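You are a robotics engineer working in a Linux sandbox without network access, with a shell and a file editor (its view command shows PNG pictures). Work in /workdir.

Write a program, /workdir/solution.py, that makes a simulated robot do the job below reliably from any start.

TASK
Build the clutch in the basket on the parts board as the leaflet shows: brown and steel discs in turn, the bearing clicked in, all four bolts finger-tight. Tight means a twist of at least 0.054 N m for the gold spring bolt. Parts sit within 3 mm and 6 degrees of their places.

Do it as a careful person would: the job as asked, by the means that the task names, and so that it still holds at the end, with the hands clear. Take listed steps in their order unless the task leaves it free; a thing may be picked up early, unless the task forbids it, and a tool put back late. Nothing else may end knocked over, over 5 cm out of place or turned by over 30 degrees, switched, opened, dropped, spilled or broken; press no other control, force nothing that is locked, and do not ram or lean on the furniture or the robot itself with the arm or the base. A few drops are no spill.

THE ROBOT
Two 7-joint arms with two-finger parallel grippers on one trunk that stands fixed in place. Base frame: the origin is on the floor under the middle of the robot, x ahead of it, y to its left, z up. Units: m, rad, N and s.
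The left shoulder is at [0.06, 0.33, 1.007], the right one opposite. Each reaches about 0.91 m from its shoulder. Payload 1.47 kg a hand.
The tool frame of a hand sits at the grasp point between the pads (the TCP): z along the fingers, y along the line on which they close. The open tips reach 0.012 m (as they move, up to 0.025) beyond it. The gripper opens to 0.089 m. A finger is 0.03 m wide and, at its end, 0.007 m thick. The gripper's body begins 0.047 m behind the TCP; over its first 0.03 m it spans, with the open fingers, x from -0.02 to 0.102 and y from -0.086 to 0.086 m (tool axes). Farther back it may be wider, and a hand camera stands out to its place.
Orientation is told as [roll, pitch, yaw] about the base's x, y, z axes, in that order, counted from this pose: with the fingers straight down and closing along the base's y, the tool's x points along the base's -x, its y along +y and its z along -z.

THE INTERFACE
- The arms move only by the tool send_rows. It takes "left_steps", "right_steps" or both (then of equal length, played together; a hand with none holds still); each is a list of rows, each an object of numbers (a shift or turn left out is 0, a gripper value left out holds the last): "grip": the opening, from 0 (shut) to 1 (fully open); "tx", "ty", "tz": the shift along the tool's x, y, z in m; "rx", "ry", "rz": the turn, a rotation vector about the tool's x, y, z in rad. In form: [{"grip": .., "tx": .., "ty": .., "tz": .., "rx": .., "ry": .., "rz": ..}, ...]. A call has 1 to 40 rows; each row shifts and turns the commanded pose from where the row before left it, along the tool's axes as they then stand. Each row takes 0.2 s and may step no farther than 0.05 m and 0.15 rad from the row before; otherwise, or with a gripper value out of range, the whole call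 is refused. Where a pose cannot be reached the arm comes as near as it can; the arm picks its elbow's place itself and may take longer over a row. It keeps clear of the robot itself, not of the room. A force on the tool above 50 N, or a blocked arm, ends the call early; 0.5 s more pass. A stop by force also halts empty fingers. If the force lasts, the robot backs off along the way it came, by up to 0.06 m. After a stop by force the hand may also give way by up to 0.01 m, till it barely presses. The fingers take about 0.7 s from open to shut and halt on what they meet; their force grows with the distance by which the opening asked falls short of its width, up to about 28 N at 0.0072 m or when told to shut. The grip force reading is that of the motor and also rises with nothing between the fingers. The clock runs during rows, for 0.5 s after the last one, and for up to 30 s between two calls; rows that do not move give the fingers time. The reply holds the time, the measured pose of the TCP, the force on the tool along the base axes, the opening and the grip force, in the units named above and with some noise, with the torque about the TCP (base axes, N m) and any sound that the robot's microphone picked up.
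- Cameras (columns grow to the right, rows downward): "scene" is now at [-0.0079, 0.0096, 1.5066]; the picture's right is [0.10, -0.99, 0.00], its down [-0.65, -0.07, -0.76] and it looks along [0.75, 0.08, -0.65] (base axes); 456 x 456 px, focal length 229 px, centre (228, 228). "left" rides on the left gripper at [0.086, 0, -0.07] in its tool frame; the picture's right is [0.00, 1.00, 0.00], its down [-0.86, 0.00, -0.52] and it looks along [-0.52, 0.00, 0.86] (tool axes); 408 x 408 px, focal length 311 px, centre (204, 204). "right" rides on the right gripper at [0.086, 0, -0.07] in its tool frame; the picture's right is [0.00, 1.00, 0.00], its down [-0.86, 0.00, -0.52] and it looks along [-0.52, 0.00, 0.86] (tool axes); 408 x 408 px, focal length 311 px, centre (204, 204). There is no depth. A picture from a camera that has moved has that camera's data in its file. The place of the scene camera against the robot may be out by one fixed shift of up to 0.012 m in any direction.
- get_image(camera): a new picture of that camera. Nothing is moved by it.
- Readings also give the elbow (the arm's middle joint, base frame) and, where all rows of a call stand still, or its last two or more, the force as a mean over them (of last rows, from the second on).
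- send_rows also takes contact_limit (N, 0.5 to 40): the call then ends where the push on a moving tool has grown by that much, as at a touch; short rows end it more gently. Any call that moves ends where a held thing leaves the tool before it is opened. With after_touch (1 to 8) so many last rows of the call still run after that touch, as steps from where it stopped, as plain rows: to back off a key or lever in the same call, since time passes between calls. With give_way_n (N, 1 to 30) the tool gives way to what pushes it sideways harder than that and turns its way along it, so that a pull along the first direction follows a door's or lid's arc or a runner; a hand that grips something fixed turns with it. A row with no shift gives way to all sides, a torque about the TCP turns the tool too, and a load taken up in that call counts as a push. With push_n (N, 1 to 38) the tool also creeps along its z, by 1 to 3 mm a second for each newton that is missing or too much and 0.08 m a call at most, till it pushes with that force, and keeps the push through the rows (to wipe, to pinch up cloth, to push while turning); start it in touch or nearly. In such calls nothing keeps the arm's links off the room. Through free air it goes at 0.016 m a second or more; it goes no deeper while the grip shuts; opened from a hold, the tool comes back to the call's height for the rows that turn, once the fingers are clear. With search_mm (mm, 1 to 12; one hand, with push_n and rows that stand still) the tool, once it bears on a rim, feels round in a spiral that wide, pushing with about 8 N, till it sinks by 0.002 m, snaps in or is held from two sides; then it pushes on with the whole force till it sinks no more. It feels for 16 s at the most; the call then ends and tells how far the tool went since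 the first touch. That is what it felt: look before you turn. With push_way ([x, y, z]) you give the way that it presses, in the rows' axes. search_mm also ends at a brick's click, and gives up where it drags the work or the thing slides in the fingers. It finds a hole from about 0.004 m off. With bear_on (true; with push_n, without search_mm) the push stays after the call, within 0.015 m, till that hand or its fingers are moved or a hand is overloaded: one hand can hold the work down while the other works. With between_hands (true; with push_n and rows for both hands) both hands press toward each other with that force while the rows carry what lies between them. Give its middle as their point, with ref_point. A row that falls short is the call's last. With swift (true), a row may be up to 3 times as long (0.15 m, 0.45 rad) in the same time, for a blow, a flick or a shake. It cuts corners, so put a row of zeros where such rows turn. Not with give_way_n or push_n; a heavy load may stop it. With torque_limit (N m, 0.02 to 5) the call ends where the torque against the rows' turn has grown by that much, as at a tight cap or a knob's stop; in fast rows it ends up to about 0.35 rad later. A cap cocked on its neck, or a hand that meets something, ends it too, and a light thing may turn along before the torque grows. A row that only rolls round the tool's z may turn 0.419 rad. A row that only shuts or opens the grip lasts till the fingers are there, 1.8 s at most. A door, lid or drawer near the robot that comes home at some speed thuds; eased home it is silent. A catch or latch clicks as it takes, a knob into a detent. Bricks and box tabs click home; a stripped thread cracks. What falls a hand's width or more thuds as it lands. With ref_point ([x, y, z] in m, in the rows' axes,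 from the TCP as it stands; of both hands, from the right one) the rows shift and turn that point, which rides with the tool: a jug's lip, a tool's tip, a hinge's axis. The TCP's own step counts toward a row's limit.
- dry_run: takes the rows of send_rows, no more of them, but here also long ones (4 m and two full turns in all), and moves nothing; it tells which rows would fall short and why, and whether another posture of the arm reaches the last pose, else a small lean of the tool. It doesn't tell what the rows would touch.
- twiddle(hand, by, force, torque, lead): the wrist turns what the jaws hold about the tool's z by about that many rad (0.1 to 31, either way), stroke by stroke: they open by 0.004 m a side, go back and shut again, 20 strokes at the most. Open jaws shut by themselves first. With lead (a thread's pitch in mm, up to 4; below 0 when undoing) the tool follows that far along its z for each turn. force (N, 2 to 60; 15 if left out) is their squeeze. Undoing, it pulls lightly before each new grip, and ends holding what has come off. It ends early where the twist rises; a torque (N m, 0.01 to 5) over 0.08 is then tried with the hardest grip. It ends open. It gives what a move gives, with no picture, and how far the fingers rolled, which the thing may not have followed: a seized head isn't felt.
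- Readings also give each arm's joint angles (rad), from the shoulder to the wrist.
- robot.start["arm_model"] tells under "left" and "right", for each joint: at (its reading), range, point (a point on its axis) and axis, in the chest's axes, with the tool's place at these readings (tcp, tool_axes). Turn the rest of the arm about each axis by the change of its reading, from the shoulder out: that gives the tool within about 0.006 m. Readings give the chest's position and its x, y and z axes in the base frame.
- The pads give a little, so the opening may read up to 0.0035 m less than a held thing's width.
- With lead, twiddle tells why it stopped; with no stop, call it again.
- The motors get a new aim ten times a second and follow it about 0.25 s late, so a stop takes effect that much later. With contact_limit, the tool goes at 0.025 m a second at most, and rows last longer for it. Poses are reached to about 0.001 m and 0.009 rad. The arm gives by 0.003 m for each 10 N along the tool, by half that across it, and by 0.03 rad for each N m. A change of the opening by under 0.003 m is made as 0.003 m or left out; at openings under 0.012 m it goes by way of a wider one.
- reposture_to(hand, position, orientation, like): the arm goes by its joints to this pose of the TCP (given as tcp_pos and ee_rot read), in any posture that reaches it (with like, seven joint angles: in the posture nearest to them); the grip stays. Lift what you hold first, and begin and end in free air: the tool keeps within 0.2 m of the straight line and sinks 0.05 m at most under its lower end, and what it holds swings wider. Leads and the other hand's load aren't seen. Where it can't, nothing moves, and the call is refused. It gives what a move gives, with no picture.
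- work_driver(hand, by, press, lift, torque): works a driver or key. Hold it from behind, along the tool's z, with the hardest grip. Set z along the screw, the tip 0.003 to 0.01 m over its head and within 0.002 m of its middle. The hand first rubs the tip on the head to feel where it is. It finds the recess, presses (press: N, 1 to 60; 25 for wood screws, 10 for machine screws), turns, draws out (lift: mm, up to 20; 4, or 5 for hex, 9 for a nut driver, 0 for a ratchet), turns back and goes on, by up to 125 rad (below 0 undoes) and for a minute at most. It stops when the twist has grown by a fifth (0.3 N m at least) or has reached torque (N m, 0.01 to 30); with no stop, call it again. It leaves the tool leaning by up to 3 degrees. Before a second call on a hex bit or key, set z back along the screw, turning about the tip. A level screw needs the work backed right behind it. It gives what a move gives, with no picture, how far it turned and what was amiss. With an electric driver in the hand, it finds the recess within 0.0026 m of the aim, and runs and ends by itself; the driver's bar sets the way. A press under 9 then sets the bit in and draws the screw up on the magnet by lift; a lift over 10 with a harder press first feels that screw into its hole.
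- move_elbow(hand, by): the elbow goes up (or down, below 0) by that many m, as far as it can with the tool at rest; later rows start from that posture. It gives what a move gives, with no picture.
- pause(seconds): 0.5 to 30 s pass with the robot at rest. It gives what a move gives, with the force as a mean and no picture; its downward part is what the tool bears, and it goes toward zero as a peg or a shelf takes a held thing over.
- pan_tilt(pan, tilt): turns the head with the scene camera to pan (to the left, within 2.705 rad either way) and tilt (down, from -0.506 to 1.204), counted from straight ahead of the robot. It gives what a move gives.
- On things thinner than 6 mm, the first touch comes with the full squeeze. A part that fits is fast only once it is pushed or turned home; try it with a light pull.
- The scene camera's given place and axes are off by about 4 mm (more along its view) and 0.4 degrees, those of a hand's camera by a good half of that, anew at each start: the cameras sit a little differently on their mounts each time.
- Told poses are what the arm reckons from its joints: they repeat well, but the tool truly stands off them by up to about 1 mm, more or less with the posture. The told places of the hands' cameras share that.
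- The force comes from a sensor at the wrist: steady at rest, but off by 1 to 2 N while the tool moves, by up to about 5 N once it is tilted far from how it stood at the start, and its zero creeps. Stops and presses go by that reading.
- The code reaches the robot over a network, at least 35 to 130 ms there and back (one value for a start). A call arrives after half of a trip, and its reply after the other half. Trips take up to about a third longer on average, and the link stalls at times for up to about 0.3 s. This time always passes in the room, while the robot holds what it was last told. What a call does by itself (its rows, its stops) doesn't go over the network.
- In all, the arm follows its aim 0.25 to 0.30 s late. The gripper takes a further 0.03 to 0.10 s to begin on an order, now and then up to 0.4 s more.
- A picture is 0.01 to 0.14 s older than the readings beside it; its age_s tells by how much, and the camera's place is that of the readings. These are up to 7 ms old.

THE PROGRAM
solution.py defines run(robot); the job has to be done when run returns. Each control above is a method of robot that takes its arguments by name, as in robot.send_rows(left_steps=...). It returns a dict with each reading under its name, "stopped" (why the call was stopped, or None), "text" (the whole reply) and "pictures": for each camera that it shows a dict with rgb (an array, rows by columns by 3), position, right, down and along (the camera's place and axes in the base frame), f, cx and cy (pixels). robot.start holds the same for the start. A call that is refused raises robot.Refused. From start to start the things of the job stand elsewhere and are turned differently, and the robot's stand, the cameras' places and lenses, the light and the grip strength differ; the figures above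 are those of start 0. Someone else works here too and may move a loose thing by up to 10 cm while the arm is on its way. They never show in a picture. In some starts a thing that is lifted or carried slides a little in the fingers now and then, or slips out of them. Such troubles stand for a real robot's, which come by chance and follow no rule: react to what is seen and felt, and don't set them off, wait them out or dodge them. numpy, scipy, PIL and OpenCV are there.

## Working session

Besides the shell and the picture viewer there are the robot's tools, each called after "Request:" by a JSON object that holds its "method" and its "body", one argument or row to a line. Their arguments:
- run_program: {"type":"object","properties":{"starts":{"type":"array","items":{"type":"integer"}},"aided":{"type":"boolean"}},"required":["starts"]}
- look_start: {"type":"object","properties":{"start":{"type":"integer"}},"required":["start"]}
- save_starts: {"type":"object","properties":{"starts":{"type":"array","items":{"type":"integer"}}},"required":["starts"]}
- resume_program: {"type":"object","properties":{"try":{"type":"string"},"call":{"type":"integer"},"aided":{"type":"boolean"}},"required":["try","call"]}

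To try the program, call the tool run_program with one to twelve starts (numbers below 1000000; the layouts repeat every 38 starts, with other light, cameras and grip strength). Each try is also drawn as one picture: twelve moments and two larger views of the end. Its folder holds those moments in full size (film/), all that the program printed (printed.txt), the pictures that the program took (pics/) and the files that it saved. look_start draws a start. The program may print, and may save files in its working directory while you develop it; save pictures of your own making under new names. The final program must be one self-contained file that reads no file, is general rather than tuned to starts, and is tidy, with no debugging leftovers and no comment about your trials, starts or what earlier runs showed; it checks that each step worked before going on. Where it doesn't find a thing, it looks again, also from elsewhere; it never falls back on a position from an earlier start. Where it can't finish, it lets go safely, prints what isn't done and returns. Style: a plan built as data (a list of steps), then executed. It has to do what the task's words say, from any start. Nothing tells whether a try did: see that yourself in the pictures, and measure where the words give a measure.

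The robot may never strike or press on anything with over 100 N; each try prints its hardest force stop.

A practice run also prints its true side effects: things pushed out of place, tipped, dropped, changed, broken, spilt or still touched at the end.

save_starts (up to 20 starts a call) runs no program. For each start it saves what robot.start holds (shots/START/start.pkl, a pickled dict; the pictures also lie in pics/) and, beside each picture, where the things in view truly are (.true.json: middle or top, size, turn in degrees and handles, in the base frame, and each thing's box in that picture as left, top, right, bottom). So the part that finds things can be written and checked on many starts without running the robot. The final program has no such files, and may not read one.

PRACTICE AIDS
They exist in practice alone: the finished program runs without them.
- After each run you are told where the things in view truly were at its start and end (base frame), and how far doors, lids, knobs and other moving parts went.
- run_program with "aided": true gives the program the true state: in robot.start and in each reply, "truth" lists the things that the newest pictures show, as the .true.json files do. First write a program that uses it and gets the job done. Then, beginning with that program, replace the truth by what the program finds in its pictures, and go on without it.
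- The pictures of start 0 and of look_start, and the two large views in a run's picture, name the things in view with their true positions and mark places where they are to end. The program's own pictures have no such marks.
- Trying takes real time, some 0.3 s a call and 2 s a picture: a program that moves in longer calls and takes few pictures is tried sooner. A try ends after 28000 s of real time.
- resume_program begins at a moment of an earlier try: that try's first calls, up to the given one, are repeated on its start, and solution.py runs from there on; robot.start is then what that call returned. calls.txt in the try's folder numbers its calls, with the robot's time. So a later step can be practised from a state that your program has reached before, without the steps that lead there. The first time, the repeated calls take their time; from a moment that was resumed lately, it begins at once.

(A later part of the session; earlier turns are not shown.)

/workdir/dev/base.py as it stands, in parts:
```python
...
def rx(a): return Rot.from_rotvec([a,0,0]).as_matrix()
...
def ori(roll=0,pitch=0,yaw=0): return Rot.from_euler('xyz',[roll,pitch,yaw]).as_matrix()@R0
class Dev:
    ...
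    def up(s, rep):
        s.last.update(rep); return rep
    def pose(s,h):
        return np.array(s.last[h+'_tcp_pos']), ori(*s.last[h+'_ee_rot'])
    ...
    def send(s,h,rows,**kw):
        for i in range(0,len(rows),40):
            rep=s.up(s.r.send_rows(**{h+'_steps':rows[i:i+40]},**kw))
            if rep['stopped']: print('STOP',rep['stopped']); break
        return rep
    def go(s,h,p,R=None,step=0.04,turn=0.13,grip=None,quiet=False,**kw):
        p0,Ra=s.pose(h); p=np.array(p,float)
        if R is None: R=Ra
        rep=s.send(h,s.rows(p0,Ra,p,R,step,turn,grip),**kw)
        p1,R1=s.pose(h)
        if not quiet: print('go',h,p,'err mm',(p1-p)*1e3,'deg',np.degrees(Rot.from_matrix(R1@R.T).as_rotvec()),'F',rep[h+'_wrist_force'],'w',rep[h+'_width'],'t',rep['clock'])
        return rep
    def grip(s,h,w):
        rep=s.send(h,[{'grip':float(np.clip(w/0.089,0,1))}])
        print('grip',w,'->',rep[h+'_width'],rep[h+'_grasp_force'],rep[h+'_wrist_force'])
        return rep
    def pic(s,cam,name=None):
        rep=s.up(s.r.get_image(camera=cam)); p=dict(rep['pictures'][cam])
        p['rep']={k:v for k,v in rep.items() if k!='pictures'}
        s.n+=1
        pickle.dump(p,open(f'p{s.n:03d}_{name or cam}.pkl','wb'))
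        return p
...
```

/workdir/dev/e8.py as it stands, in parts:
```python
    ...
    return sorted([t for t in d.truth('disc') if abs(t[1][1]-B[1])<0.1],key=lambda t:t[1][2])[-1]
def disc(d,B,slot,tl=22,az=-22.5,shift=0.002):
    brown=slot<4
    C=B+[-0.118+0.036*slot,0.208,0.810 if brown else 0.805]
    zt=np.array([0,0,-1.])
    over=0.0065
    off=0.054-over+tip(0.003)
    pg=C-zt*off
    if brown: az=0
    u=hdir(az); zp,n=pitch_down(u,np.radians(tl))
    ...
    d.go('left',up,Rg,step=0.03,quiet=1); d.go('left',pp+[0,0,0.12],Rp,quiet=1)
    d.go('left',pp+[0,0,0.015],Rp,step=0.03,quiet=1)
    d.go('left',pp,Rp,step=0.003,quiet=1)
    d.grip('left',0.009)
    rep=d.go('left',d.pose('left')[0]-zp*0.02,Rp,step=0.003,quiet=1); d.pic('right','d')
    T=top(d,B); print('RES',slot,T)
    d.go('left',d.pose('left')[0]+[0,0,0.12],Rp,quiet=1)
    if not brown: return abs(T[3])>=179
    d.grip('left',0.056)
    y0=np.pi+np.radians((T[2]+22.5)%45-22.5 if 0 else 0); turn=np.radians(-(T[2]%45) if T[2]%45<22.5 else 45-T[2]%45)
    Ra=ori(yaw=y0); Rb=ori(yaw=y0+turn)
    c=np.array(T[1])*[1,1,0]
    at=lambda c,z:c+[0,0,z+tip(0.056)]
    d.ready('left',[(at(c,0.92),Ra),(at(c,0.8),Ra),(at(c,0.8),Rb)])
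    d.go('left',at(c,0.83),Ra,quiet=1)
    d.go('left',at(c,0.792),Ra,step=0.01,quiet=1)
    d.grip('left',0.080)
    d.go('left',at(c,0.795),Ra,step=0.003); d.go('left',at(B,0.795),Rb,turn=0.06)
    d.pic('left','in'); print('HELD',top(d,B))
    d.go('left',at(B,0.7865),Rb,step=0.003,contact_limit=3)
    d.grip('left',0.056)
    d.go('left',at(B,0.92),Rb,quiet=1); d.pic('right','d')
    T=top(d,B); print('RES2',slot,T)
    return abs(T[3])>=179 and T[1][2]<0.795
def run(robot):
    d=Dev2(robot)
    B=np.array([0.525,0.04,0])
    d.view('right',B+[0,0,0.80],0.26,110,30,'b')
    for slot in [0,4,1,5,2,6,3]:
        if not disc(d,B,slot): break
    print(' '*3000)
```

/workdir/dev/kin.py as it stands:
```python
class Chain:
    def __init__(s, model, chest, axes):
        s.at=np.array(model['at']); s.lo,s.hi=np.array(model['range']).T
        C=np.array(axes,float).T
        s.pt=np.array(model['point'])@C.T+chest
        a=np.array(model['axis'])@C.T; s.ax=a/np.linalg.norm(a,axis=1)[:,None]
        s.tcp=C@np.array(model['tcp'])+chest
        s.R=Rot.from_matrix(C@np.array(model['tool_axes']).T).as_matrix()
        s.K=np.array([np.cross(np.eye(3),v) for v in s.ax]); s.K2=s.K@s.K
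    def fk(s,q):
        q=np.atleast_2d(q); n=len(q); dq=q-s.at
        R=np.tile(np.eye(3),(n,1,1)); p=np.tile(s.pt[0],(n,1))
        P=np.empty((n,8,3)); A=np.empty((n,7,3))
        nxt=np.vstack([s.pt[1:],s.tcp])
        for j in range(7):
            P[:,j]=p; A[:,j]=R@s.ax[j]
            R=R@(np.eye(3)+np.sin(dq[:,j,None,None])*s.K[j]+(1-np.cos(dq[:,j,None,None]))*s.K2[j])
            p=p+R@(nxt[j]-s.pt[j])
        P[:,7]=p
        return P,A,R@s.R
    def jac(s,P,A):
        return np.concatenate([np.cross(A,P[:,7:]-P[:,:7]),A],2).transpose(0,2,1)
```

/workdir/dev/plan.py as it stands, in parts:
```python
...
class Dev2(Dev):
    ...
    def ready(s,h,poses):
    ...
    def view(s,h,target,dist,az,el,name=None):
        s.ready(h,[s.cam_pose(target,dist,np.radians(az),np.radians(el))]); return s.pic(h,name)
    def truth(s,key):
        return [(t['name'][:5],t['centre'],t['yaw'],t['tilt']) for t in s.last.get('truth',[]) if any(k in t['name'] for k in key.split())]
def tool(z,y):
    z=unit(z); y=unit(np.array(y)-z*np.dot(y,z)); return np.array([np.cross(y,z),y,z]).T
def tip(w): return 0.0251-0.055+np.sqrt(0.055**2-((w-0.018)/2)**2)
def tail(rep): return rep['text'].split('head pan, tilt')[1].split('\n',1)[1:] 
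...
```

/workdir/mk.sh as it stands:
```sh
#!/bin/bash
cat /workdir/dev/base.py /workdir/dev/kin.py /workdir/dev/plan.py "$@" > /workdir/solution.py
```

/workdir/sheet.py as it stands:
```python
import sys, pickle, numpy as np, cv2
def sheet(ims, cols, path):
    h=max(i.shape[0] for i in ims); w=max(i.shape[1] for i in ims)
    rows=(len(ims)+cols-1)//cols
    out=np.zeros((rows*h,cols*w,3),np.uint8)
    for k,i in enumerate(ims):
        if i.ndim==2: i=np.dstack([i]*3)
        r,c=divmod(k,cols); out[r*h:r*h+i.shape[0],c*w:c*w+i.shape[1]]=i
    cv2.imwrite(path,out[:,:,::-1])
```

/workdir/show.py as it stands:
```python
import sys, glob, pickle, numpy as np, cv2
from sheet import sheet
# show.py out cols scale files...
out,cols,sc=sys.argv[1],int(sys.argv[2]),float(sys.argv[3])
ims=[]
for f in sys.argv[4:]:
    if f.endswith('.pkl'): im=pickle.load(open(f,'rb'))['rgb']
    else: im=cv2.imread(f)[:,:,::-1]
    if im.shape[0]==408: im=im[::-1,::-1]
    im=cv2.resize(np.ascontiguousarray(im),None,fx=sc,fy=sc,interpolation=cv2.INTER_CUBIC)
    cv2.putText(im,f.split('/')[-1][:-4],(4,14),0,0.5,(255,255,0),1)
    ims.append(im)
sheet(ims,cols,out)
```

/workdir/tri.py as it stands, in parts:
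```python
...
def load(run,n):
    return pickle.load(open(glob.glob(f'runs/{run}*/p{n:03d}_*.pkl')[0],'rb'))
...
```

Request:
{"method": "run_program", "body": {
  "starts": [2],
  "aided": true
}}

```text
start 2: the program ran to its end; ended at 72 s after 42 calls; force stops 0; side effects: none; picture: runs/014_start2/film.png
truly, at the start (base frame, m): brown friction disc middle [0.407, 0.248, 0.81], turned -90.0 degrees; steel clutch disc middle [0.551, 0.248, 0.805], turned -90.0 degrees; brown friction disc middle [0.443, 0.248, 0.81], turned -90.0 degrees; steel clutch disc middle [0.587, 0.248, 0.805], turned -90.0 degrees; brown friction disc middle [0.479, 0.248, 0.81], turned -90.0 degrees; steel clutch disc middle [0.623, 0.248, 0.805], turned -90.0 degrees; brown friction disc middle [0.515, 0.248, 0.81], turned -90.0 degrees; four-cup pressure plate middle [0.585, -0.14, 0.765], turned -90.0 degrees; red clutch spring middle [0.385, -0.159, 0.766], turned -63.0 degrees; red clutch spring middle [0.67, -0.098, 0.754], turned -12.0 degrees; red clutch spring middle [0.464, -0.182, 0.766], turned -179.0 degrees; red clutch spring middle [0.564, -0.33, 0.754], turned 23.0 degrees; black lifter pin middle [0.481, -0.309, 0.761], turned 10.0 degrees; gold spring bolt middle [0.395, 0.034, 0.763], turned 127.0 degrees; gold spring bolt middle [0.72, -0.24, 0.751], turned 67.0 degrees; gold spring bolt middle [0.517, -0.061, 0.763], turned -166.0 degrees
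truly, at the end (base frame, m): brown friction disc middle [0.519, 0.041, 0.775], turned -75.0 degrees; steel clutch disc middle [0.53, 0.039, 0.797], turned -121.0 degrees; brown friction disc middle [0.443, 0.248, 0.81], turned -90.0 degrees; steel clutch disc middle [0.587, 0.248, 0.806], turned -90.0 degrees; brown friction disc middle [0.479, 0.248, 0.81], turned -90.0 degrees; steel clutch disc middle [0.623, 0.248, 0.806], turned -90.0 degrees; brown friction disc middle [0.515, 0.248, 0.81], turned -90.0 degrees; four-cup pressure plate middle [0.585, -0.14, 0.765], turned -90.0 degrees; red clutch spring middle [0.385, -0.159, 0.766], turned -63.0 degrees; red clutch spring middle [0.464, -0.182, 0.766], turned -179.0 degrees; gold spring bolt middle [0.395, 0.034, 0.763], turned 127.0 degrees; gold spring bolt middle [0.517, -0.061, 0.763], turned -166.0 degrees; clutch basket with hub middle [0.519, 0.04, 0.782], turned -76.0 degrees; clutch parts board middle [0.515, 0.01, 0.758], turned -90.0 degrees; clutch leaflet middle [0.832, 0.045, 0.873], turned -98.0 degrees
```

```bash
cd /workdir && grep -E "RES|HELD|STOP|grip 0.08|grip 0.056" runs/014_start2/printed.txt; tail -3 runs/014_start2/calls.txt
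```

```text
RES 0 ('brown', [0.52, 0.038, 0.8], -112.0, 180)
grip 0.056 -> 0.0556 0.0 [-1.6, 3.0, -0.8]
grip 0.08 -> 0.0804 0.0 [-0.1, -0.1, -0.1]
HELD ('brown', [0.525, 0.04, 0.806], -90.0, 180)
grip 0.056 -> 0.0592 15.9 [0.1, 0.7, 3.0]
STOP stopped in row 3 (left hand): the held thing left the tool; the commanded pose is now the measured one
RES2 0 ('brown', [0.519, 0.041, 0.775], -75.0, 180)
RES 4 ('steel', [0.53, 0.039, 0.797], -121.0, 173)
40 69.4 s get_image
41 70.6 s pause
42 72.1 s send_rows
```

```bash
cd /workdir && python - <<'EOF'
s=open('dev/e8.py').read()
s=s.replace("""    d.grip('left',0.056)
    y0""","""    d.grip('left',0.063)
    y0""")
s=s.replace("Ra=ori(yaw=y0); Rb=ori(yaw=y0+turn)","Ra=ori(yaw=y0-turn); Rb=ori(yaw=y0)")
s=s.replace("at(c,0.792)","at(c,0.7915)")
s=s.replace("shift=0.002","shift=0.0005")
s=s.replace("    print(' '*3000)\n","")
open('dev/e8.py','w').write(s)
EOF
./mk.sh dev/e8.py
```

```text
(no output)
```

Request:
{"method": "run_program", "body": {
  "starts": [2],
  "aided": true
}}

```text
start 2: the program ran to its end; ended at 235 s after 149 calls; force stops 0; side effects: none; picture: runs/015_start2/film.png
truly, at the start (base frame, m): brown friction disc middle [0.407, 0.248, 0.81], turned -90.0 degrees; steel clutch disc middle [0.551, 0.248, 0.805], turned -90.0 degrees; brown friction disc middle [0.443, 0.248, 0.81], turned -90.0 degrees; steel clutch disc middle [0.587, 0.248, 0.805], turned -90.0 degrees; brown friction disc middle [0.479, 0.248, 0.81], turned -90.0 degrees; steel clutch disc middle [0.623, 0.248, 0.805], turned -90.0 degrees; brown friction disc middle [0.515, 0.248, 0.81], turned -90.0 degrees; four-cup pressure plate middle [0.585, -0.14, 0.765], turned -90.0 degrees; red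 clutch spring middle [0.385, -0.159, 0.766], turned -63.0 degrees; red clutch spring middle [0.67, -0.098, 0.754], turned -12.0 degrees; red clutch spring middle [0.464, -0.182, 0.766], turned -179.0 degrees; red clutch spring middle [0.564, -0.33, 0.754], turned 23.0 degrees; black lifter pin middle [0.481, -0.309, 0.761], turned 10.0 degrees; gold spring bolt middle [0.395, 0.034, 0.763], turned 127.0 degrees; gold spring bolt middle [0.72, -0.24, 0.751], turned 67.0 degrees; gold spring bolt middle [0.517, -0.061, 0.763], turned -166.0 degrees
truly, at the end (base frame, m): brown friction disc middle [0.524, 0.04, 0.775], turned -135.0 degrees; brown friction disc middle [0.525, 0.04, 0.78], turned -90.0 degrees; brown friction disc middle [0.525, 0.04, 0.784], turned -135.0 degrees; steel clutch disc middle [0.526, 0.04, 0.787], turned -122.0 degrees; brown friction disc middle [0.525, 0.04, 0.789], turned -90.0 degrees; four-cup pressure plate middle [0.585, -0.14, 0.765], turned -90.0 degrees; red clutch spring middle [0.385, -0.159, 0.766], turned -63.0 degrees; red clutch spring middle [0.464, -0.182, 0.766], turned -179.0 degrees; gold spring bolt middle [0.395, 0.034, 0.763], turned 127.0 degrees; gold spring bolt middle [0.517, -0.061, 0.763], turned -166.0 degrees; clutch basket with hub middle [0.525, 0.04, 0.782], turned -90.0 degrees; clutch parts board middle [0.515, 0.01, 0.758], turned -90.0 degrees; clutch leaflet middle [0.832, 0.045, 0.873], turned -98.0 degrees
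.009 -> 0.008 0.0 [-1.6, 3.0, -0.8]
RES 2 ('brown', [0.524, 0.04, 0.8], -113.0, 180)
grip 0.063 -> 0.0629 0.0 [-1.5, 3.0, -0.7]
ready left [ 0.6605  0.2784 -0.1144  1.7636  0.0351  1.1014  0.9185] cost 0.12 direct 0.19
go left [0.524  0.04   0.9417] err mm [ 0.6   -0.1   -0.214] deg [-0.0415 -0.2024  0.2073] F [0.0, 0.1, 0.2] w 0.0629 t 159.4
grip 0.08 -> 0.0804 0.1 [0.0, 0.1, -0.1]
go left [0.524  0.04   0.8167] err mm [ 0.2   -0.4    0.086] deg [-0.2023  0.0419 -0.0216] F [-0.1, 0.0, -0.1] w 0.0804 t 164.7
go left [0.525  0.04   0.8167] err mm [-0.5   -0.1   -0.314] deg [ 0.2865 -0.0002 -0.0913] F [0.0, 0.0, 0.0] w 0.0804 t 166.8
HELD ('brown', [0.525, 0.04, 0.807], -135.0, 180)
go left [0.525  0.04   0.8082] err mm [-0.1    0.4   -0.714] deg [-0.1146 -0.      0.0233] F [0.0, 0.1, -0.1] w 0.0804 t 169.4
grip 0.056 -> 0.0564 0.0 [0.0, 0.1, 0.0]
RES2 2 ('brown', [0.525, 0.04, 0.784], -135.0, 180)
grip 0.016 -> 0.0164 0.0 [-0.1, 0.1, -0.1]
ready left [ 2.3849 -0.7085 -1.9439  1.6456 -0.6865  1.2732 -0.9968] cost 1.20 direct 101.66
  repost [-0.0129 -0.0265  0.0289 -0.0036 -0.0305  0.0168  0.0198] None 2.7s [ 0.      0.     -0.5862]
grip 0 -> 0.0015 24.6 [-0.1, 0.0, 0.0]
grip 0.009 -> 0.008 0.0 [-0.8, 2.2, -0.1]
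RES 6 ('steel', [0.526, 0.04, 0.787], -122.0, 180)
grip 0.016 -> 0.016 0.0 [-0.8, 2.2, 0.0]
ready left [ 1.1083  0.0223 -0.9349  2.1299  0.0214  0.9985 -1.4089] cost 0.26 direct 0.45
go left [0.515  0.248  0.9321] err mm [ 0.     -0.5     0.0138] deg [ 0.172  -0.1144  0.1261] F [-0.1, -0.2, 0.3] w 0.016 t 198.7
grip 0 -> 0.0028 25.4 [0.1, -0.1, 0.2]
grip 0.009 -> 0.008 0.1 [-1.6, 3.0, -0.6]
RES 3 ('brown', [0.523, 0.04, 0.8], -112.0, 180)
grip 0.063 -> 0.0629 0.1 [-1.6, 3.0, -0.7]
ready left [ 0.4651  0.2754  0.106   1.7675 -0.0324  1.1003  0.1978] cost 0.12 direct 0.18
go left [0.523  0.04   0.9417] err mm [ 0.4    0.    -0.314] deg [-0.2023 -0.042   0.0789] F [0.3, -0.1, 0.0] w 0.0631 t 220.4
grip 0.08 -> 0.0808 0.1 [-0.1, 0.0, -0.2]
go left [0.523  0.04   0.8167] err mm [-0.2   -0.8    0.286] deg [ 0.1062 -0.043  -0.0928] F [-0.2, -0.1, -0.1] w 0.0808 t 225.7
go left [0.525  0.04   0.8167] err mm [-0.4   -0.3    0.386] deg [0.     0.     0.0913] F [0.0, -0.1, -0.2] w 0.0808 t 227.8
HELD ('brown', [0.525, 0.04, 0.807], -90.0, 180)
go left [0.525  0.04   0.8082] err mm [ 0.     0.9   -0.314] deg [ 0.1146 -0.     -0.0233] F [0.0, -0.2, -0.1] w 0.0808 t 230.4
grip 0.056 -> 0.0573 2.3 [-1.1, 2.9, 5.3]
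RES2 3 ('brown', [0.525, 0.04, 0.789], -90.0, 180)
```

```bash
cd /workdir && grep -E "RES|HELD|STOP|grip 0.08|grip 0.056" runs/015_start2/printed.txt; tail -3 runs/015_start2/calls.txt
```

```text
RES 0 ('brown', [0.523, 0.039, 0.8], -113.0, 180)
grip 0.08 -> 0.0812 0.0 [0.0, -0.1, -0.2]
HELD ('brown', [0.526, 0.04, 0.807], -134.0, 180)
grip 0.056 -> 0.0556 0.1 [0.0, -0.1, -0.1]
RES2 0 ('brown', [0.524, 0.04, 0.775], -135.0, 180)
RES 4 ('steel', [0.524, 0.04, 0.778], -122.0, 180)
RES 1 ('brown', [0.532, 0.041, 0.8], -112.0, 180)
grip 0.08 -> 0.0799 0.2 [-0.1, -0.2, -0.3]
HELD ('brown', [0.526, 0.041, 0.807], -90.0, 180)
grip 0.056 -> 0.0564 0.0 [0.1, -0.2, 0.0]
RES2 1 ('brown', [0.525, 0.04, 0.78], -90.0, 180)
RES 5 ('steel', [0.524, 0.04, 0.782], -121.0, 180)
RES 2 ('brown', [0.524, 0.04, 0.8], -113.0, 180)
grip 0.08 -> 0.0804 0.1 [0.0, 0.1, -0.1]
HELD ('brown', [0.525, 0.04, 0.807], -135.0, 180)
grip 0.056 -> 0.0564 0.0 [0.0, 0.1, 0.0]
RES2 2 ('brown', [0.525, 0.04, 0.784], -135.0, 180)
RES 6 ('steel', [0.526, 0.04, 0.787], -122.0, 180)
RES 3 ('brown', [0.523, 0.04, 0.8], -112.0, 180)
grip 0.08 -> 0.0808 0.1 [-0.1, 0.0, -0.2]
HELD ('brown', [0.525, 0.04, 0.807], -90.0, 180)
grip 0.056 -> 0.0573 2.3 [-1.1, 2.9, 5.3]
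RES2 3 ('brown', [0.525, 0.04, 0.789], -90.0, 180)
147 233.4 s send_rows
148 233.6 s get_image
149 234.8 s pause
```

```bash
cd /workdir && cat > dev/e9.py <<'EOF'
def T(d,key,cam=None):
    if cam: d.pic(cam,'t')
    d.up(d.r.pause(seconds=.5)); return d.truth(key)
def run(robot):
    d=Dev2(robot); print([k for k in robot.start])
    B=np.array([0.525,0.04,0]); h='right'; Z=np.array([0,0,1.])
    d.view('left',B+[0,0,0.80],0.24,-100,28,'b')
    P=np.array([0.585,-0.14,0]); R=ori(yaw=np.pi)
    at=lambda c,z,w:c+[0,0,z+tip(w)]
    d.grip(h,0.045)
    d.ready(h,[(at(P,0.88,.032),R),(at(P,0.77,.032),R),(at(B,0.83,.032),R)])
    print(T(d,'plate bearing',h))
    d.go(h,at(P,0.78,.032),R,quiet=1)
    d.go(h,at(P,0.765,.045),R,step=0.002,contact_limit=3)
    print('face',d.pose(h)[0][2]-tip(.045))
    d.go(h,d.pose(h)[0]+Z*0.003,R); d.grip(h,0)
    z0=d.pose(h)[0][2]
    d.go(h,at(P,0.86,.032),R,step=0.02); print(T(d,'plate',h),d.last[h+'_wrist_force'])
    d.go(h,at(B,0.86,.032),R,step=0.02)
    d.go(h,B+Z*(z0+0.809-0.752+0.004),R,step=0.01); print(T(d,'plate','left'))
    d.go(h,B+Z*(z0+0.809-0.752-0.03),R,step=0.002,contact_limit=3); print(T(d,'plate','left'))
    print('tips',d.pose(h)[0][2]-tip(.032))
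    d.grip(h,0.040); d.go(h,at(B,0.88,.04),R); print(T(d,'plate basket','left')); d.pic(h,'t')
EOF
./mk.sh dev/e9.py
```

```text
(no output)
```

Request:
{"method": "resume_program", "body": {
  "try": "015_start2",
  "call": 149,
  "aided": true
}}

```text
start 2: the program ran to its end; ended at 267 s after 25 calls; force stops 0; side effects: none; picture: runs/016_start2/film.png
truly, at the start (base frame, m): brown friction disc middle [0.407, 0.248, 0.81], turned -90.0 degrees; steel clutch disc middle [0.551, 0.248, 0.805], turned -90.0 degrees; brown friction disc middle [0.443, 0.248, 0.81], turned -90.0 degrees; steel clutch disc middle [0.587, 0.248, 0.805], turned -90.0 degrees; brown friction disc middle [0.479, 0.248, 0.81], turned -90.0 degrees; steel clutch disc middle [0.623, 0.248, 0.805], turned -90.0 degrees; brown friction disc middle [0.515, 0.248, 0.81], turned -90.0 degrees; four-cup pressure plate middle [0.585, -0.14, 0.765], turned -90.0 degrees; red clutch spring middle [0.385, -0.159, 0.766], turned -63.0 degrees; red clutch spring middle [0.67, -0.098, 0.754], turned -12.0 degrees; red clutch spring middle [0.464, -0.182, 0.766], turned -179.0 degrees; red clutch spring middle [0.564, -0.33, 0.754], turned 23.0 degrees; black lifter pin middle [0.481, -0.309, 0.761], turned 10.0 degrees; gold spring bolt middle [0.395, 0.034, 0.763], turned 127.0 degrees; gold spring bolt middle [0.72, -0.24, 0.751], turned 67.0 degrees; gold spring bolt middle [0.517, -0.061, 0.763], turned -166.0 degrees
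truly, at the end (base frame, m): brown friction disc middle [0.524, 0.04, 0.775], turned -135.0 degrees; brown friction disc middle [0.525, 0.04, 0.78], turned -90.0 degrees; brown friction disc middle [0.525, 0.04, 0.784], turned -135.0 degrees; brown friction disc middle [0.525, 0.04, 0.789], turned -90.0 degrees; four-cup pressure plate middle [0.525, 0.041, 0.791], turned -90.0 degrees; red clutch spring middle [0.385, -0.159, 0.766], turned -63.0 degrees; red clutch spring middle [0.67, -0.098, 0.754], turned -12.0 degrees; red clutch spring middle [0.464, -0.182, 0.766], turned -179.0 degrees; red clutch spring middle [0.564, -0.33, 0.754], turned 23.0 degrees; black lifter pin middle [0.481, -0.309, 0.761], turned 10.0 degrees; gold spring bolt middle [0.395, 0.034, 0.763], turned 127.0 degrees; gold spring bolt middle [0.72, -0.24, 0.751], turned 67.0 degrees; gold spring bolt middle [0.517, -0.061, 0.763], turned -166.0 degrees; gold spring bolt middle [0.529, -0.261, 0.763], turned -173.0 degrees; blue release bearing middle [0.391, -0.315, 0.752], turned 69.0 degrees; clutch basket with hub middle [0.525, 0.04, 0.782], turned -90.0 degrees
'left_tcp_pos', 'left_ee_rot', 'left_wrist_force', 'left_mean force', 'left_ft_torque', 'left_width', 'left_grasp_force', 'left_joint angles', 'left_elbow', 'right_tcp_pos', 'right_ee_rot', 'right_wrist_force', 'right_mean force', 'right_ft_torque', 'right_width', 'right_grasp_force', 'right_joint angles', 'right_elbow', 'chest position', 'chest axes', 'head pan, tilt', 'truth', 'pictures', 'arm_model']
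ready left [0.1505 0.2473 0.0285 2.0033 0.6478 0.9962 1.1848] cost 0.08 direct 0.18
go left [0.5427 0.1406 0.8967] err mm [-0.444  -0.2314 -0.1502] deg [-0.2717  0.0474  0.1908] F [0.9, -0.5, 0.9] w 0.056 t 237.9
grip 0.045 -> 0.0452 0.0 [-0.1, -0.2, -0.4]
ready right [ 0.4065  0.3504 -0.0675  1.7707  0.0272  1.0214  0.3289] cost 0.15 direct 0.16
go right [ 0.585  -0.14    0.9047] err mm [-1.     -0.3    -1.1527] deg [ 0.1147 -0.1145  0.0914] F [0.1, -0.2, -0.4] w 0.0452 t 242.4
[('four-', [0.585, -0.14, 0.765], -90.0, 0)]
STOP stopped in row 9 (right hand): the force on the tool changed by as much as was asked; the commanded pose now lies on the row's line, as far along as the tool got
go right [ 0.585  -0.14    0.7884] err mm [ 0.1    -0.7     1.7826] deg [ 0.0002  0.2292 -0.0913] F [0.1, 0.0, 0.3] w 0.0452 t 247.7
face 0.7667825544497864
go right [ 0.5851 -0.1407  0.7932] err mm [-0.4 -0.1  0.3] deg [ 0.0011 -0.3438  0.3777] F [-0.1, -0.2, -0.4] w 0.0452 t 248.7
grip 0 -> 0.0332 27.5 [-0.1, 0.0, -0.3]
go right [ 0.585  -0.14    0.8847] err mm [-0.5     0.1    -0.7527] deg [-0.      0.1146  0.0233] F [-0.2, -0.3, -1.8] w 0.0332 t 251.7
[('four-', [0.585, -0.14, 0.856], -90.0, 0)] [0.0, 0.0, -1.5]
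go right [0.525  0.04   0.8847] err mm [ 0.      0.     -0.1527] deg [ 0.      0.     -0.0913] F [-0.3, -0.3, -1.6] w 0.0332 t 255.8
go right [0.525  0.04   0.8543] err mm [ 0.4 -0.7 -0.1] deg [ 0.      0.     -0.0913] F [-0.2, -0.1, -1.5] w 0.0332 t 257.4
[('four-', [0.525, 0.04, 0.826], -90.0, 0)]
STOP stopped in row 14 (right hand): the force on the tool changed by as much as was asked; the commanded pose now lies on the row's line, as far along as the tool got
go right [0.525  0.04   0.8203] err mm [ 0.6 -0.3 13.3] deg [0.     0.     0.0233] F [-0.2, 0.0, -0.3] w 0.0332 t 262.1
[('four-', [0.525, 0.041, 0.805], -90.0, 0)]
tips 0.8089472732120566
grip 0.04 -> 0.0396 0.2 [0.0, -0.3, -0.3]
go right [0.525 0.04  0.904] err mm [-0.6     0.5     0.4112] deg [-0.     -0.1146 -0.034 ] F [-0.1, -0.2, -0.1] w 0.0396 t 265.8
[('four-', [0.525, 0.041, 0.791], -90.0, 0)]
```

```bash
cd /workdir && cat > dev/e10.py <<'EOF'
def T(d,key,cam=None):
    if cam: d.pic(cam,'t')
    d.up(d.r.pause(seconds=.5)); return d.truth(key)
def run(robot):
    d=Dev2(robot)
    B=np.array([0.525,0.04,0]); h='right'; Z=np.array([0,0,1.])
    d.grip(h,0.089)
    d.view(h,B+[0,0,0.80],0.12,0,65,'b')
    d.view(h,B+[0,0,0.80],0.14,0,35,'b')
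    d.view(h,[0.391,-0.315,0.752],0.13,0,60,'be')
    print(T(d,'bearing'))
    d.view(h,[0.391,-0.315,0.752],0.15,0,30,'be')
EOF
./mk.sh dev/e10.py; tail -1 runs/016_start2/calls.txt
python - <<'EOF'
import json,glob,collections
seen=collections.defaultdict(list)
for n in range(38):
    th={}
    for f in glob.glob(f'/workdir/shots/{n}/pics/*.true.json'):
        for t in json.load(open(f))['things']: th[(t['name'],tuple(t['centre']))]=t
    b=[t for t in th.values() if 'brown' in t['name']]
    odd=[(t['name'].split()[-1],t['tilt'],t['centre'][2]) for t in th.values() if 'disc' not in t['name'] and t['tilt'] not in(0,)]
    be=[(t['centre'],t['tilt']) for t in th.values() if 'bearing' in t['name']]
    print(n,len(th),odd,be)
EOF
```

```text
174 267.3 s get_image
0 16 [] []
1 16 [('spring', 90, 0.749)] []
2 16 [] []
3 16 [] []
4 16 [] []
5 16 [('spring', 90, 0.749)] []
6 16 [] [([0.82, -0.145, 0.744], 0)]
7 16 [] []
8 16 [] []
9 16 [] []
10 16 [('spring', 90, 0.749)] []
11 16 [] []
12 16 [('spring', 90, 0.749), ('bolt', 180, 0.751)] []
13 16 [('bolt', 122, 0.762)] []
14 16 [('spring', 90, 0.749)] []
15 16 [('spring', 90, 0.749), ('spring', 90, 0.749)] []
16 16 [('pin', 180, 0.749)] []
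17 16 [('spring', 90, 0.749), ('pin', 90, 0.747), ('bolt', 133, 0.763)] []
18 16 [('spring', 90, 0.749), ('bolt', 122, 0.75)] []
19 16 [('pin', 90, 0.747)] [([0.779, -0.272, 0.744], 0)]
20 16 [] []
21 16 [('pin', 90, 0.747)] []
22 16 [('spring', 90, 0.749)] []
23 16 [('spring', 90, 0.749)] []
24 16 [('spring', 90, 0.749), ('pin', 180, 0.749)] []
25 16 [('spring', 90, 0.749), ('pin', 90, 0.747)] []
26 16 [] []
27 16 [('spring', 90, 0.749)] []
28 16 [('bolt', 180, 0.763)] []
29 16 [] []
30 16 [('spring', 90, 0.749)] []
31 16 [] []
32 16 [('spring', 90, 0.749), ('pin', 90, 0.747), ('bolt', 180, 0.751)] []
33 16 [('spring', 90, 0.749), ('spring', 90, 0.749)] []
34 16 [('pin', 90, 0.747), ('bolt', 12, 0.763)] []
35 16 [] []
36 16 [('spring', 90, 0.749)] []
37 16 [('spring', 90, 0.749)] []
```

Request:
{"method": "resume_program", "body": {
  "try": "016_start2",
  "call": 174,
  "aided": true
}}

```text
start 2: the program ran to its end; ended at 290 s after 10 calls; force stops 0; side effects: none; picture: runs/017_start2/film.png
truly, at the start (base frame, m): brown friction disc middle [0.407, 0.248, 0.81], turned -90.0 degrees; steel clutch disc middle [0.551, 0.248, 0.805], turned -90.0 degrees; brown friction disc middle [0.443, 0.248, 0.81], turned -90.0 degrees; steel clutch disc middle [0.587, 0.248, 0.805], turned -90.0 degrees; brown friction disc middle [0.479, 0.248, 0.81], turned -90.0 degrees; steel clutch disc middle [0.623, 0.248, 0.805], turned -90.0 degrees; brown friction disc middle [0.515, 0.248, 0.81], turned -90.0 degrees; four-cup pressure plate middle [0.585, -0.14, 0.765], turned -90.0 degrees; red clutch spring middle [0.385, -0.159, 0.766], turned -63.0 degrees; red clutch spring middle [0.67, -0.098, 0.754], turned -12.0 degrees; red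 clutch spring middle [0.464, -0.182, 0.766], turned -179.0 degrees; red clutch spring middle [0.564, -0.33, 0.754], turned 23.0 degrees; black lifter pin middle [0.481, -0.309, 0.761], turned 10.0 degrees; gold spring bolt middle [0.395, 0.034, 0.763], turned 127.0 degrees; gold spring bolt middle [0.72, -0.24, 0.751], turned 67.0 degrees; gold spring bolt middle [0.517, -0.061, 0.763], turned -166.0 degrees
truly, at the end (base frame, m): brown friction disc middle [0.525, 0.04, 0.784], turned -135.0 degrees; steel clutch disc middle [0.526, 0.04, 0.786], turned -122.0 degrees; brown friction disc middle [0.525, 0.04, 0.789], turned -90.0 degrees; four-cup pressure plate middle [0.525, 0.041, 0.791], turned -90.0 degrees; red clutch spring middle [0.385, -0.159, 0.766], turned -63.0 degrees; red clutch spring middle [0.464, -0.182, 0.766], turned -179.0 degrees; red clutch spring middle [0.564, -0.33, 0.754], turned 23.0 degrees; black lifter pin middle [0.481, -0.309, 0.761], turned 10.0 degrees; gold spring bolt middle [0.395, 0.034, 0.763], turned 127.0 degrees; gold spring bolt middle [0.72, -0.24, 0.751], turned 67.0 degrees; gold spring bolt middle [0.517, -0.061, 0.763], turned -166.0 degrees; gold spring bolt middle [0.529, -0.261, 0.763], turned -173.0 degrees; blue release bearing middle [0.391, -0.315, 0.752], turned 69.0 degrees; clutch basket with hub middle [0.525, 0.04, 0.782], turned -90.0 degrees; clutch parts board middle [0.515, 0.01, 0.758], turned -90.0 degrees; clutch leaflet middle [0.832, 0.045, 0.873], turned -98.0 degrees
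grip 0.089 -> 0.0888 0.0 [-0.2, -0.3, -0.2]
ready right [ 0.596   0.7031  0.0373  1.423   0.0435  1.1035 -2.5373] cost 0.23 direct 0.35
go right [0.5523 0.04   0.8299] err mm [ 3.5279 -1.9     1.9729] deg [ 0.5148  0.5371 -0.5734] F [2.4, -3.4, 1.9] w 0.0888 t 274.4
ready right [ 0.8973  0.3747 -0.1747  2.0207 -0.4716  0.4856 -2.0072] cost 0.11 direct 0.35
go right [0.5173 0.04   0.851 ] err mm [-3.6717  2.3    -2.6252] deg [-0.5711 -0.4631  0.8316] F [-0.2, 0.2, -0.1] w 0.0888 t 276.5
ready right [-1.4579 -0.6139  1.5761  2.5876  0.9159  0.8163  2.5185] cost 0.42 direct 7.73
  repost [-0.0011  0.0049 -0.0001  0.0004 -0.0079 -0.0043  0.0055] None 5.8s [-0.06   -0.4     0.3496]
[('blue ', [0.391, -0.315, 0.752], 69.0, 54)]
ready right [ 0.0119 -0.1684 -0.0968  2.7501 -2.7188 -0.0635 -0.5032] cost 0.52 direct 1.76
  repost [-0.0119 -0.0046  0.0248  0.0009 -0.0302  0.0045  0.0462] None 6.0s [-0.3937  0.3     0.4425]
```

```bash
cd /workdir && python show.py v/a.png 3 1.5 runs/016_start2/p00[3-6]* runs/017_start2/p00[1-4]*
```

```text
(no output)
```

View /workdir/v/a.png

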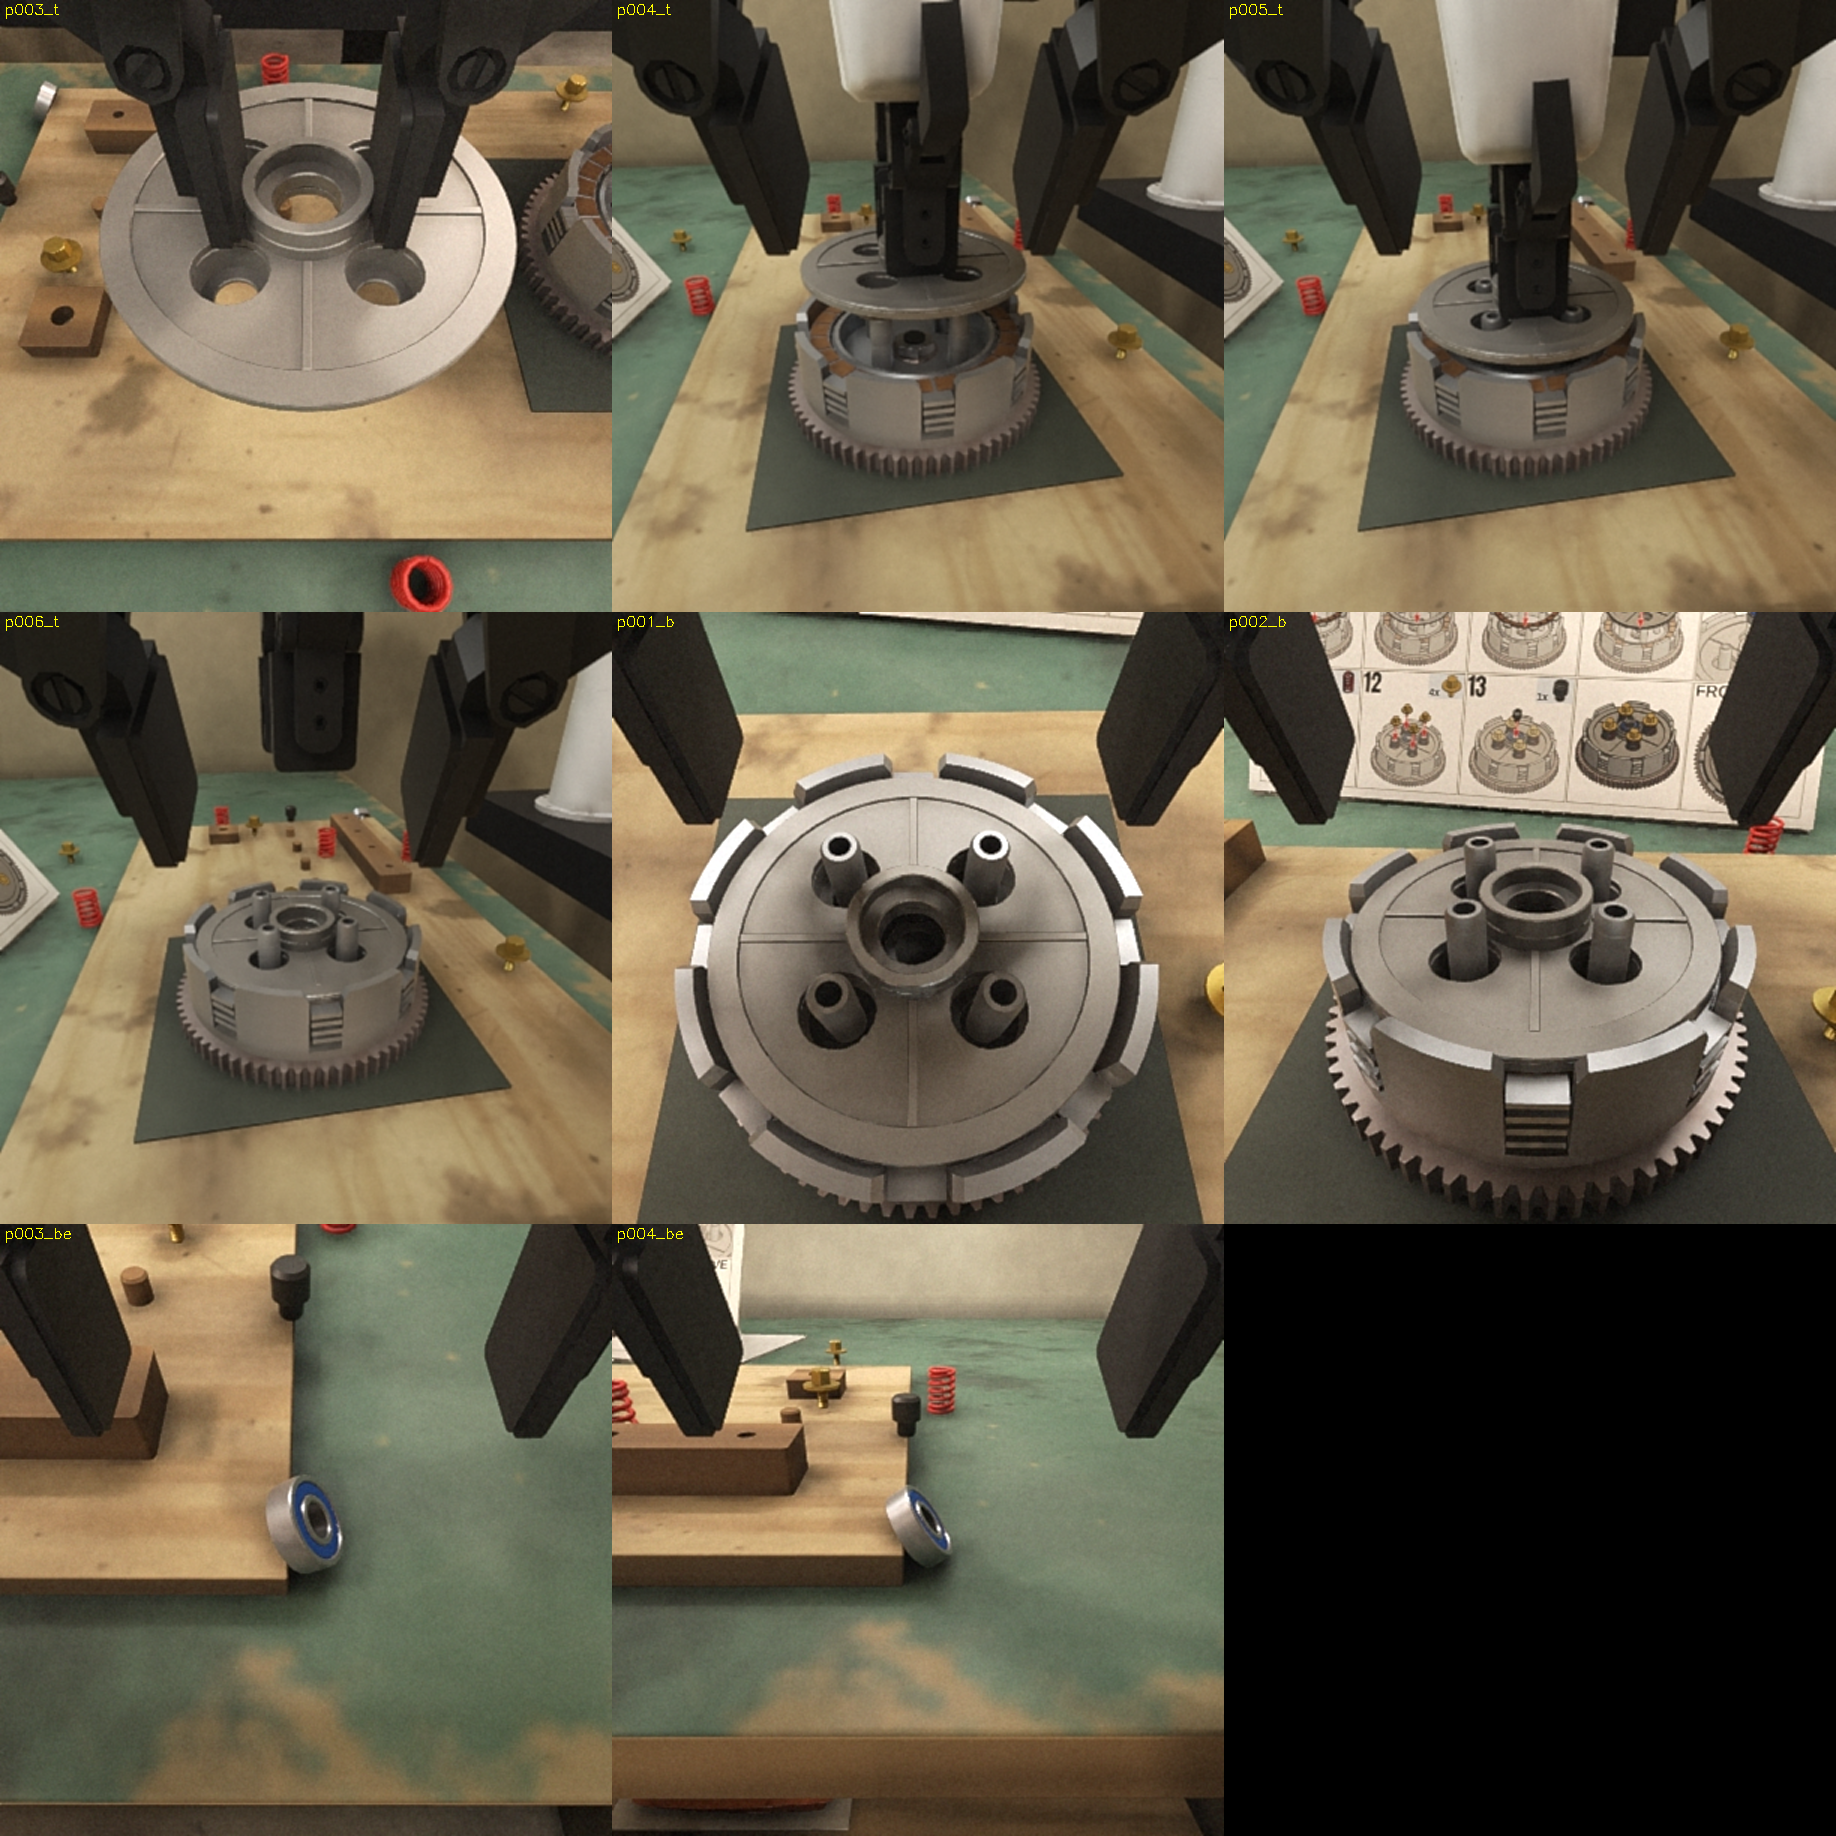

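```bash
cd /workdir && cat > dev/e11.py <<'EOF'
def T(d,key,cam=None):
    if cam: d.pic(cam,'t')
    d.up(d.r.pause(seconds=.5)); return d.truth(key)
def run(robot):
    d=Dev2(robot)
    B=np.array([0.525,0.04,0]); h='right'; Z=np.array([0,0,1.])
    at=lambda c,z,w:np.array(c)*[1,1,0]+[0,0,z+tip(w)]
    c=np.array([0.391,-0.315,0.752]); t=np.radians(40)
    z=np.array([0,np.sin(t),-np.cos(t)]); R=tool(z,[1,0,0])
    if R[2,0]<0: R=tool(z,[-1,0,0])
    p=c-z*(tip(.026)-0.001)
    d.grip(h,0.04); d.ready(h,[(p-z*0.04+Z*0.08,R),(p-z*0.04,R),(p,R)])
    d.go(h,p-z*0.03,R,quiet=1); d.go(h,p,R,step=0.003,contact_limit=3); d.grip(h,0)
    d.go(h,p+Z*0.06,R); print(T(d,'bearing',h))
    R2=rx(np.radians(-54))@R; S=np.array([0.56,-0.14,0.756]); p2=S-R2[:,2]*(tip(.026)-0.001)
    d.go(h,p2+Z*0.05,R2); print(T(d,'bearing',h))
    d.go(h,p2-Z*0.003,R2,step=0.003,contact_limit=3); d.grip(h,0.04); d.go(h,p2+Z*0.05,R2,quiet=1)
    b=T(d,'bearing',h); print(b); c=np.array(b[0][1])
    R=ori(yaw=np.pi*.75)
    d.ready(h,[(at(c,0.80,.026),R)]); d.go(h,at(c,0.756,.026),R,step=0.01); d.grip(h,0)
    d.go(h,at(c,0.83,.026),R); print(T(d,'bearing',h))
    d.go(h,at(B+[0,.0005,0],0.83,.026),R); d.go(h,at(B+[0,.0005,0],0.815,.026),R)
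    d.go(h,at(B+[0,.0005,0],0.80,.026),R,step=0.002,contact_limit=3); print(T(d,'bearing','left'),'tips',d.pose(h)[0][2]-tip(.026))
    d.grip(h,0.030); d.go(h,at(B,0.84,.026),R); print(T(d,'bearing','left'))
    d.grip(h,0); R=ori(yaw=np.pi); d.go(h,at(B,0.815,0),R)
    d.go(h,at(B,0.80,0),R,step=0.002,contact_limit=3); print('tips',d.pose(h)[0][2]-tip(0))
    for f in (10,20,30):
        rep=d.send(h,[{}]*15,push_n=f); print(f,tail(rep),rep[h+'_wrist_force'],d.pose(h)[0][2]-tip(0),T(d,'bearing plate'))
    d.go(h,at(B,0.87,0),R); print(T(d,'bearing plate','left')); d.grip(h,0.089); d.pic(h,'t')
EOF
./mk.sh dev/e11.py
```

```text
(no output)
```

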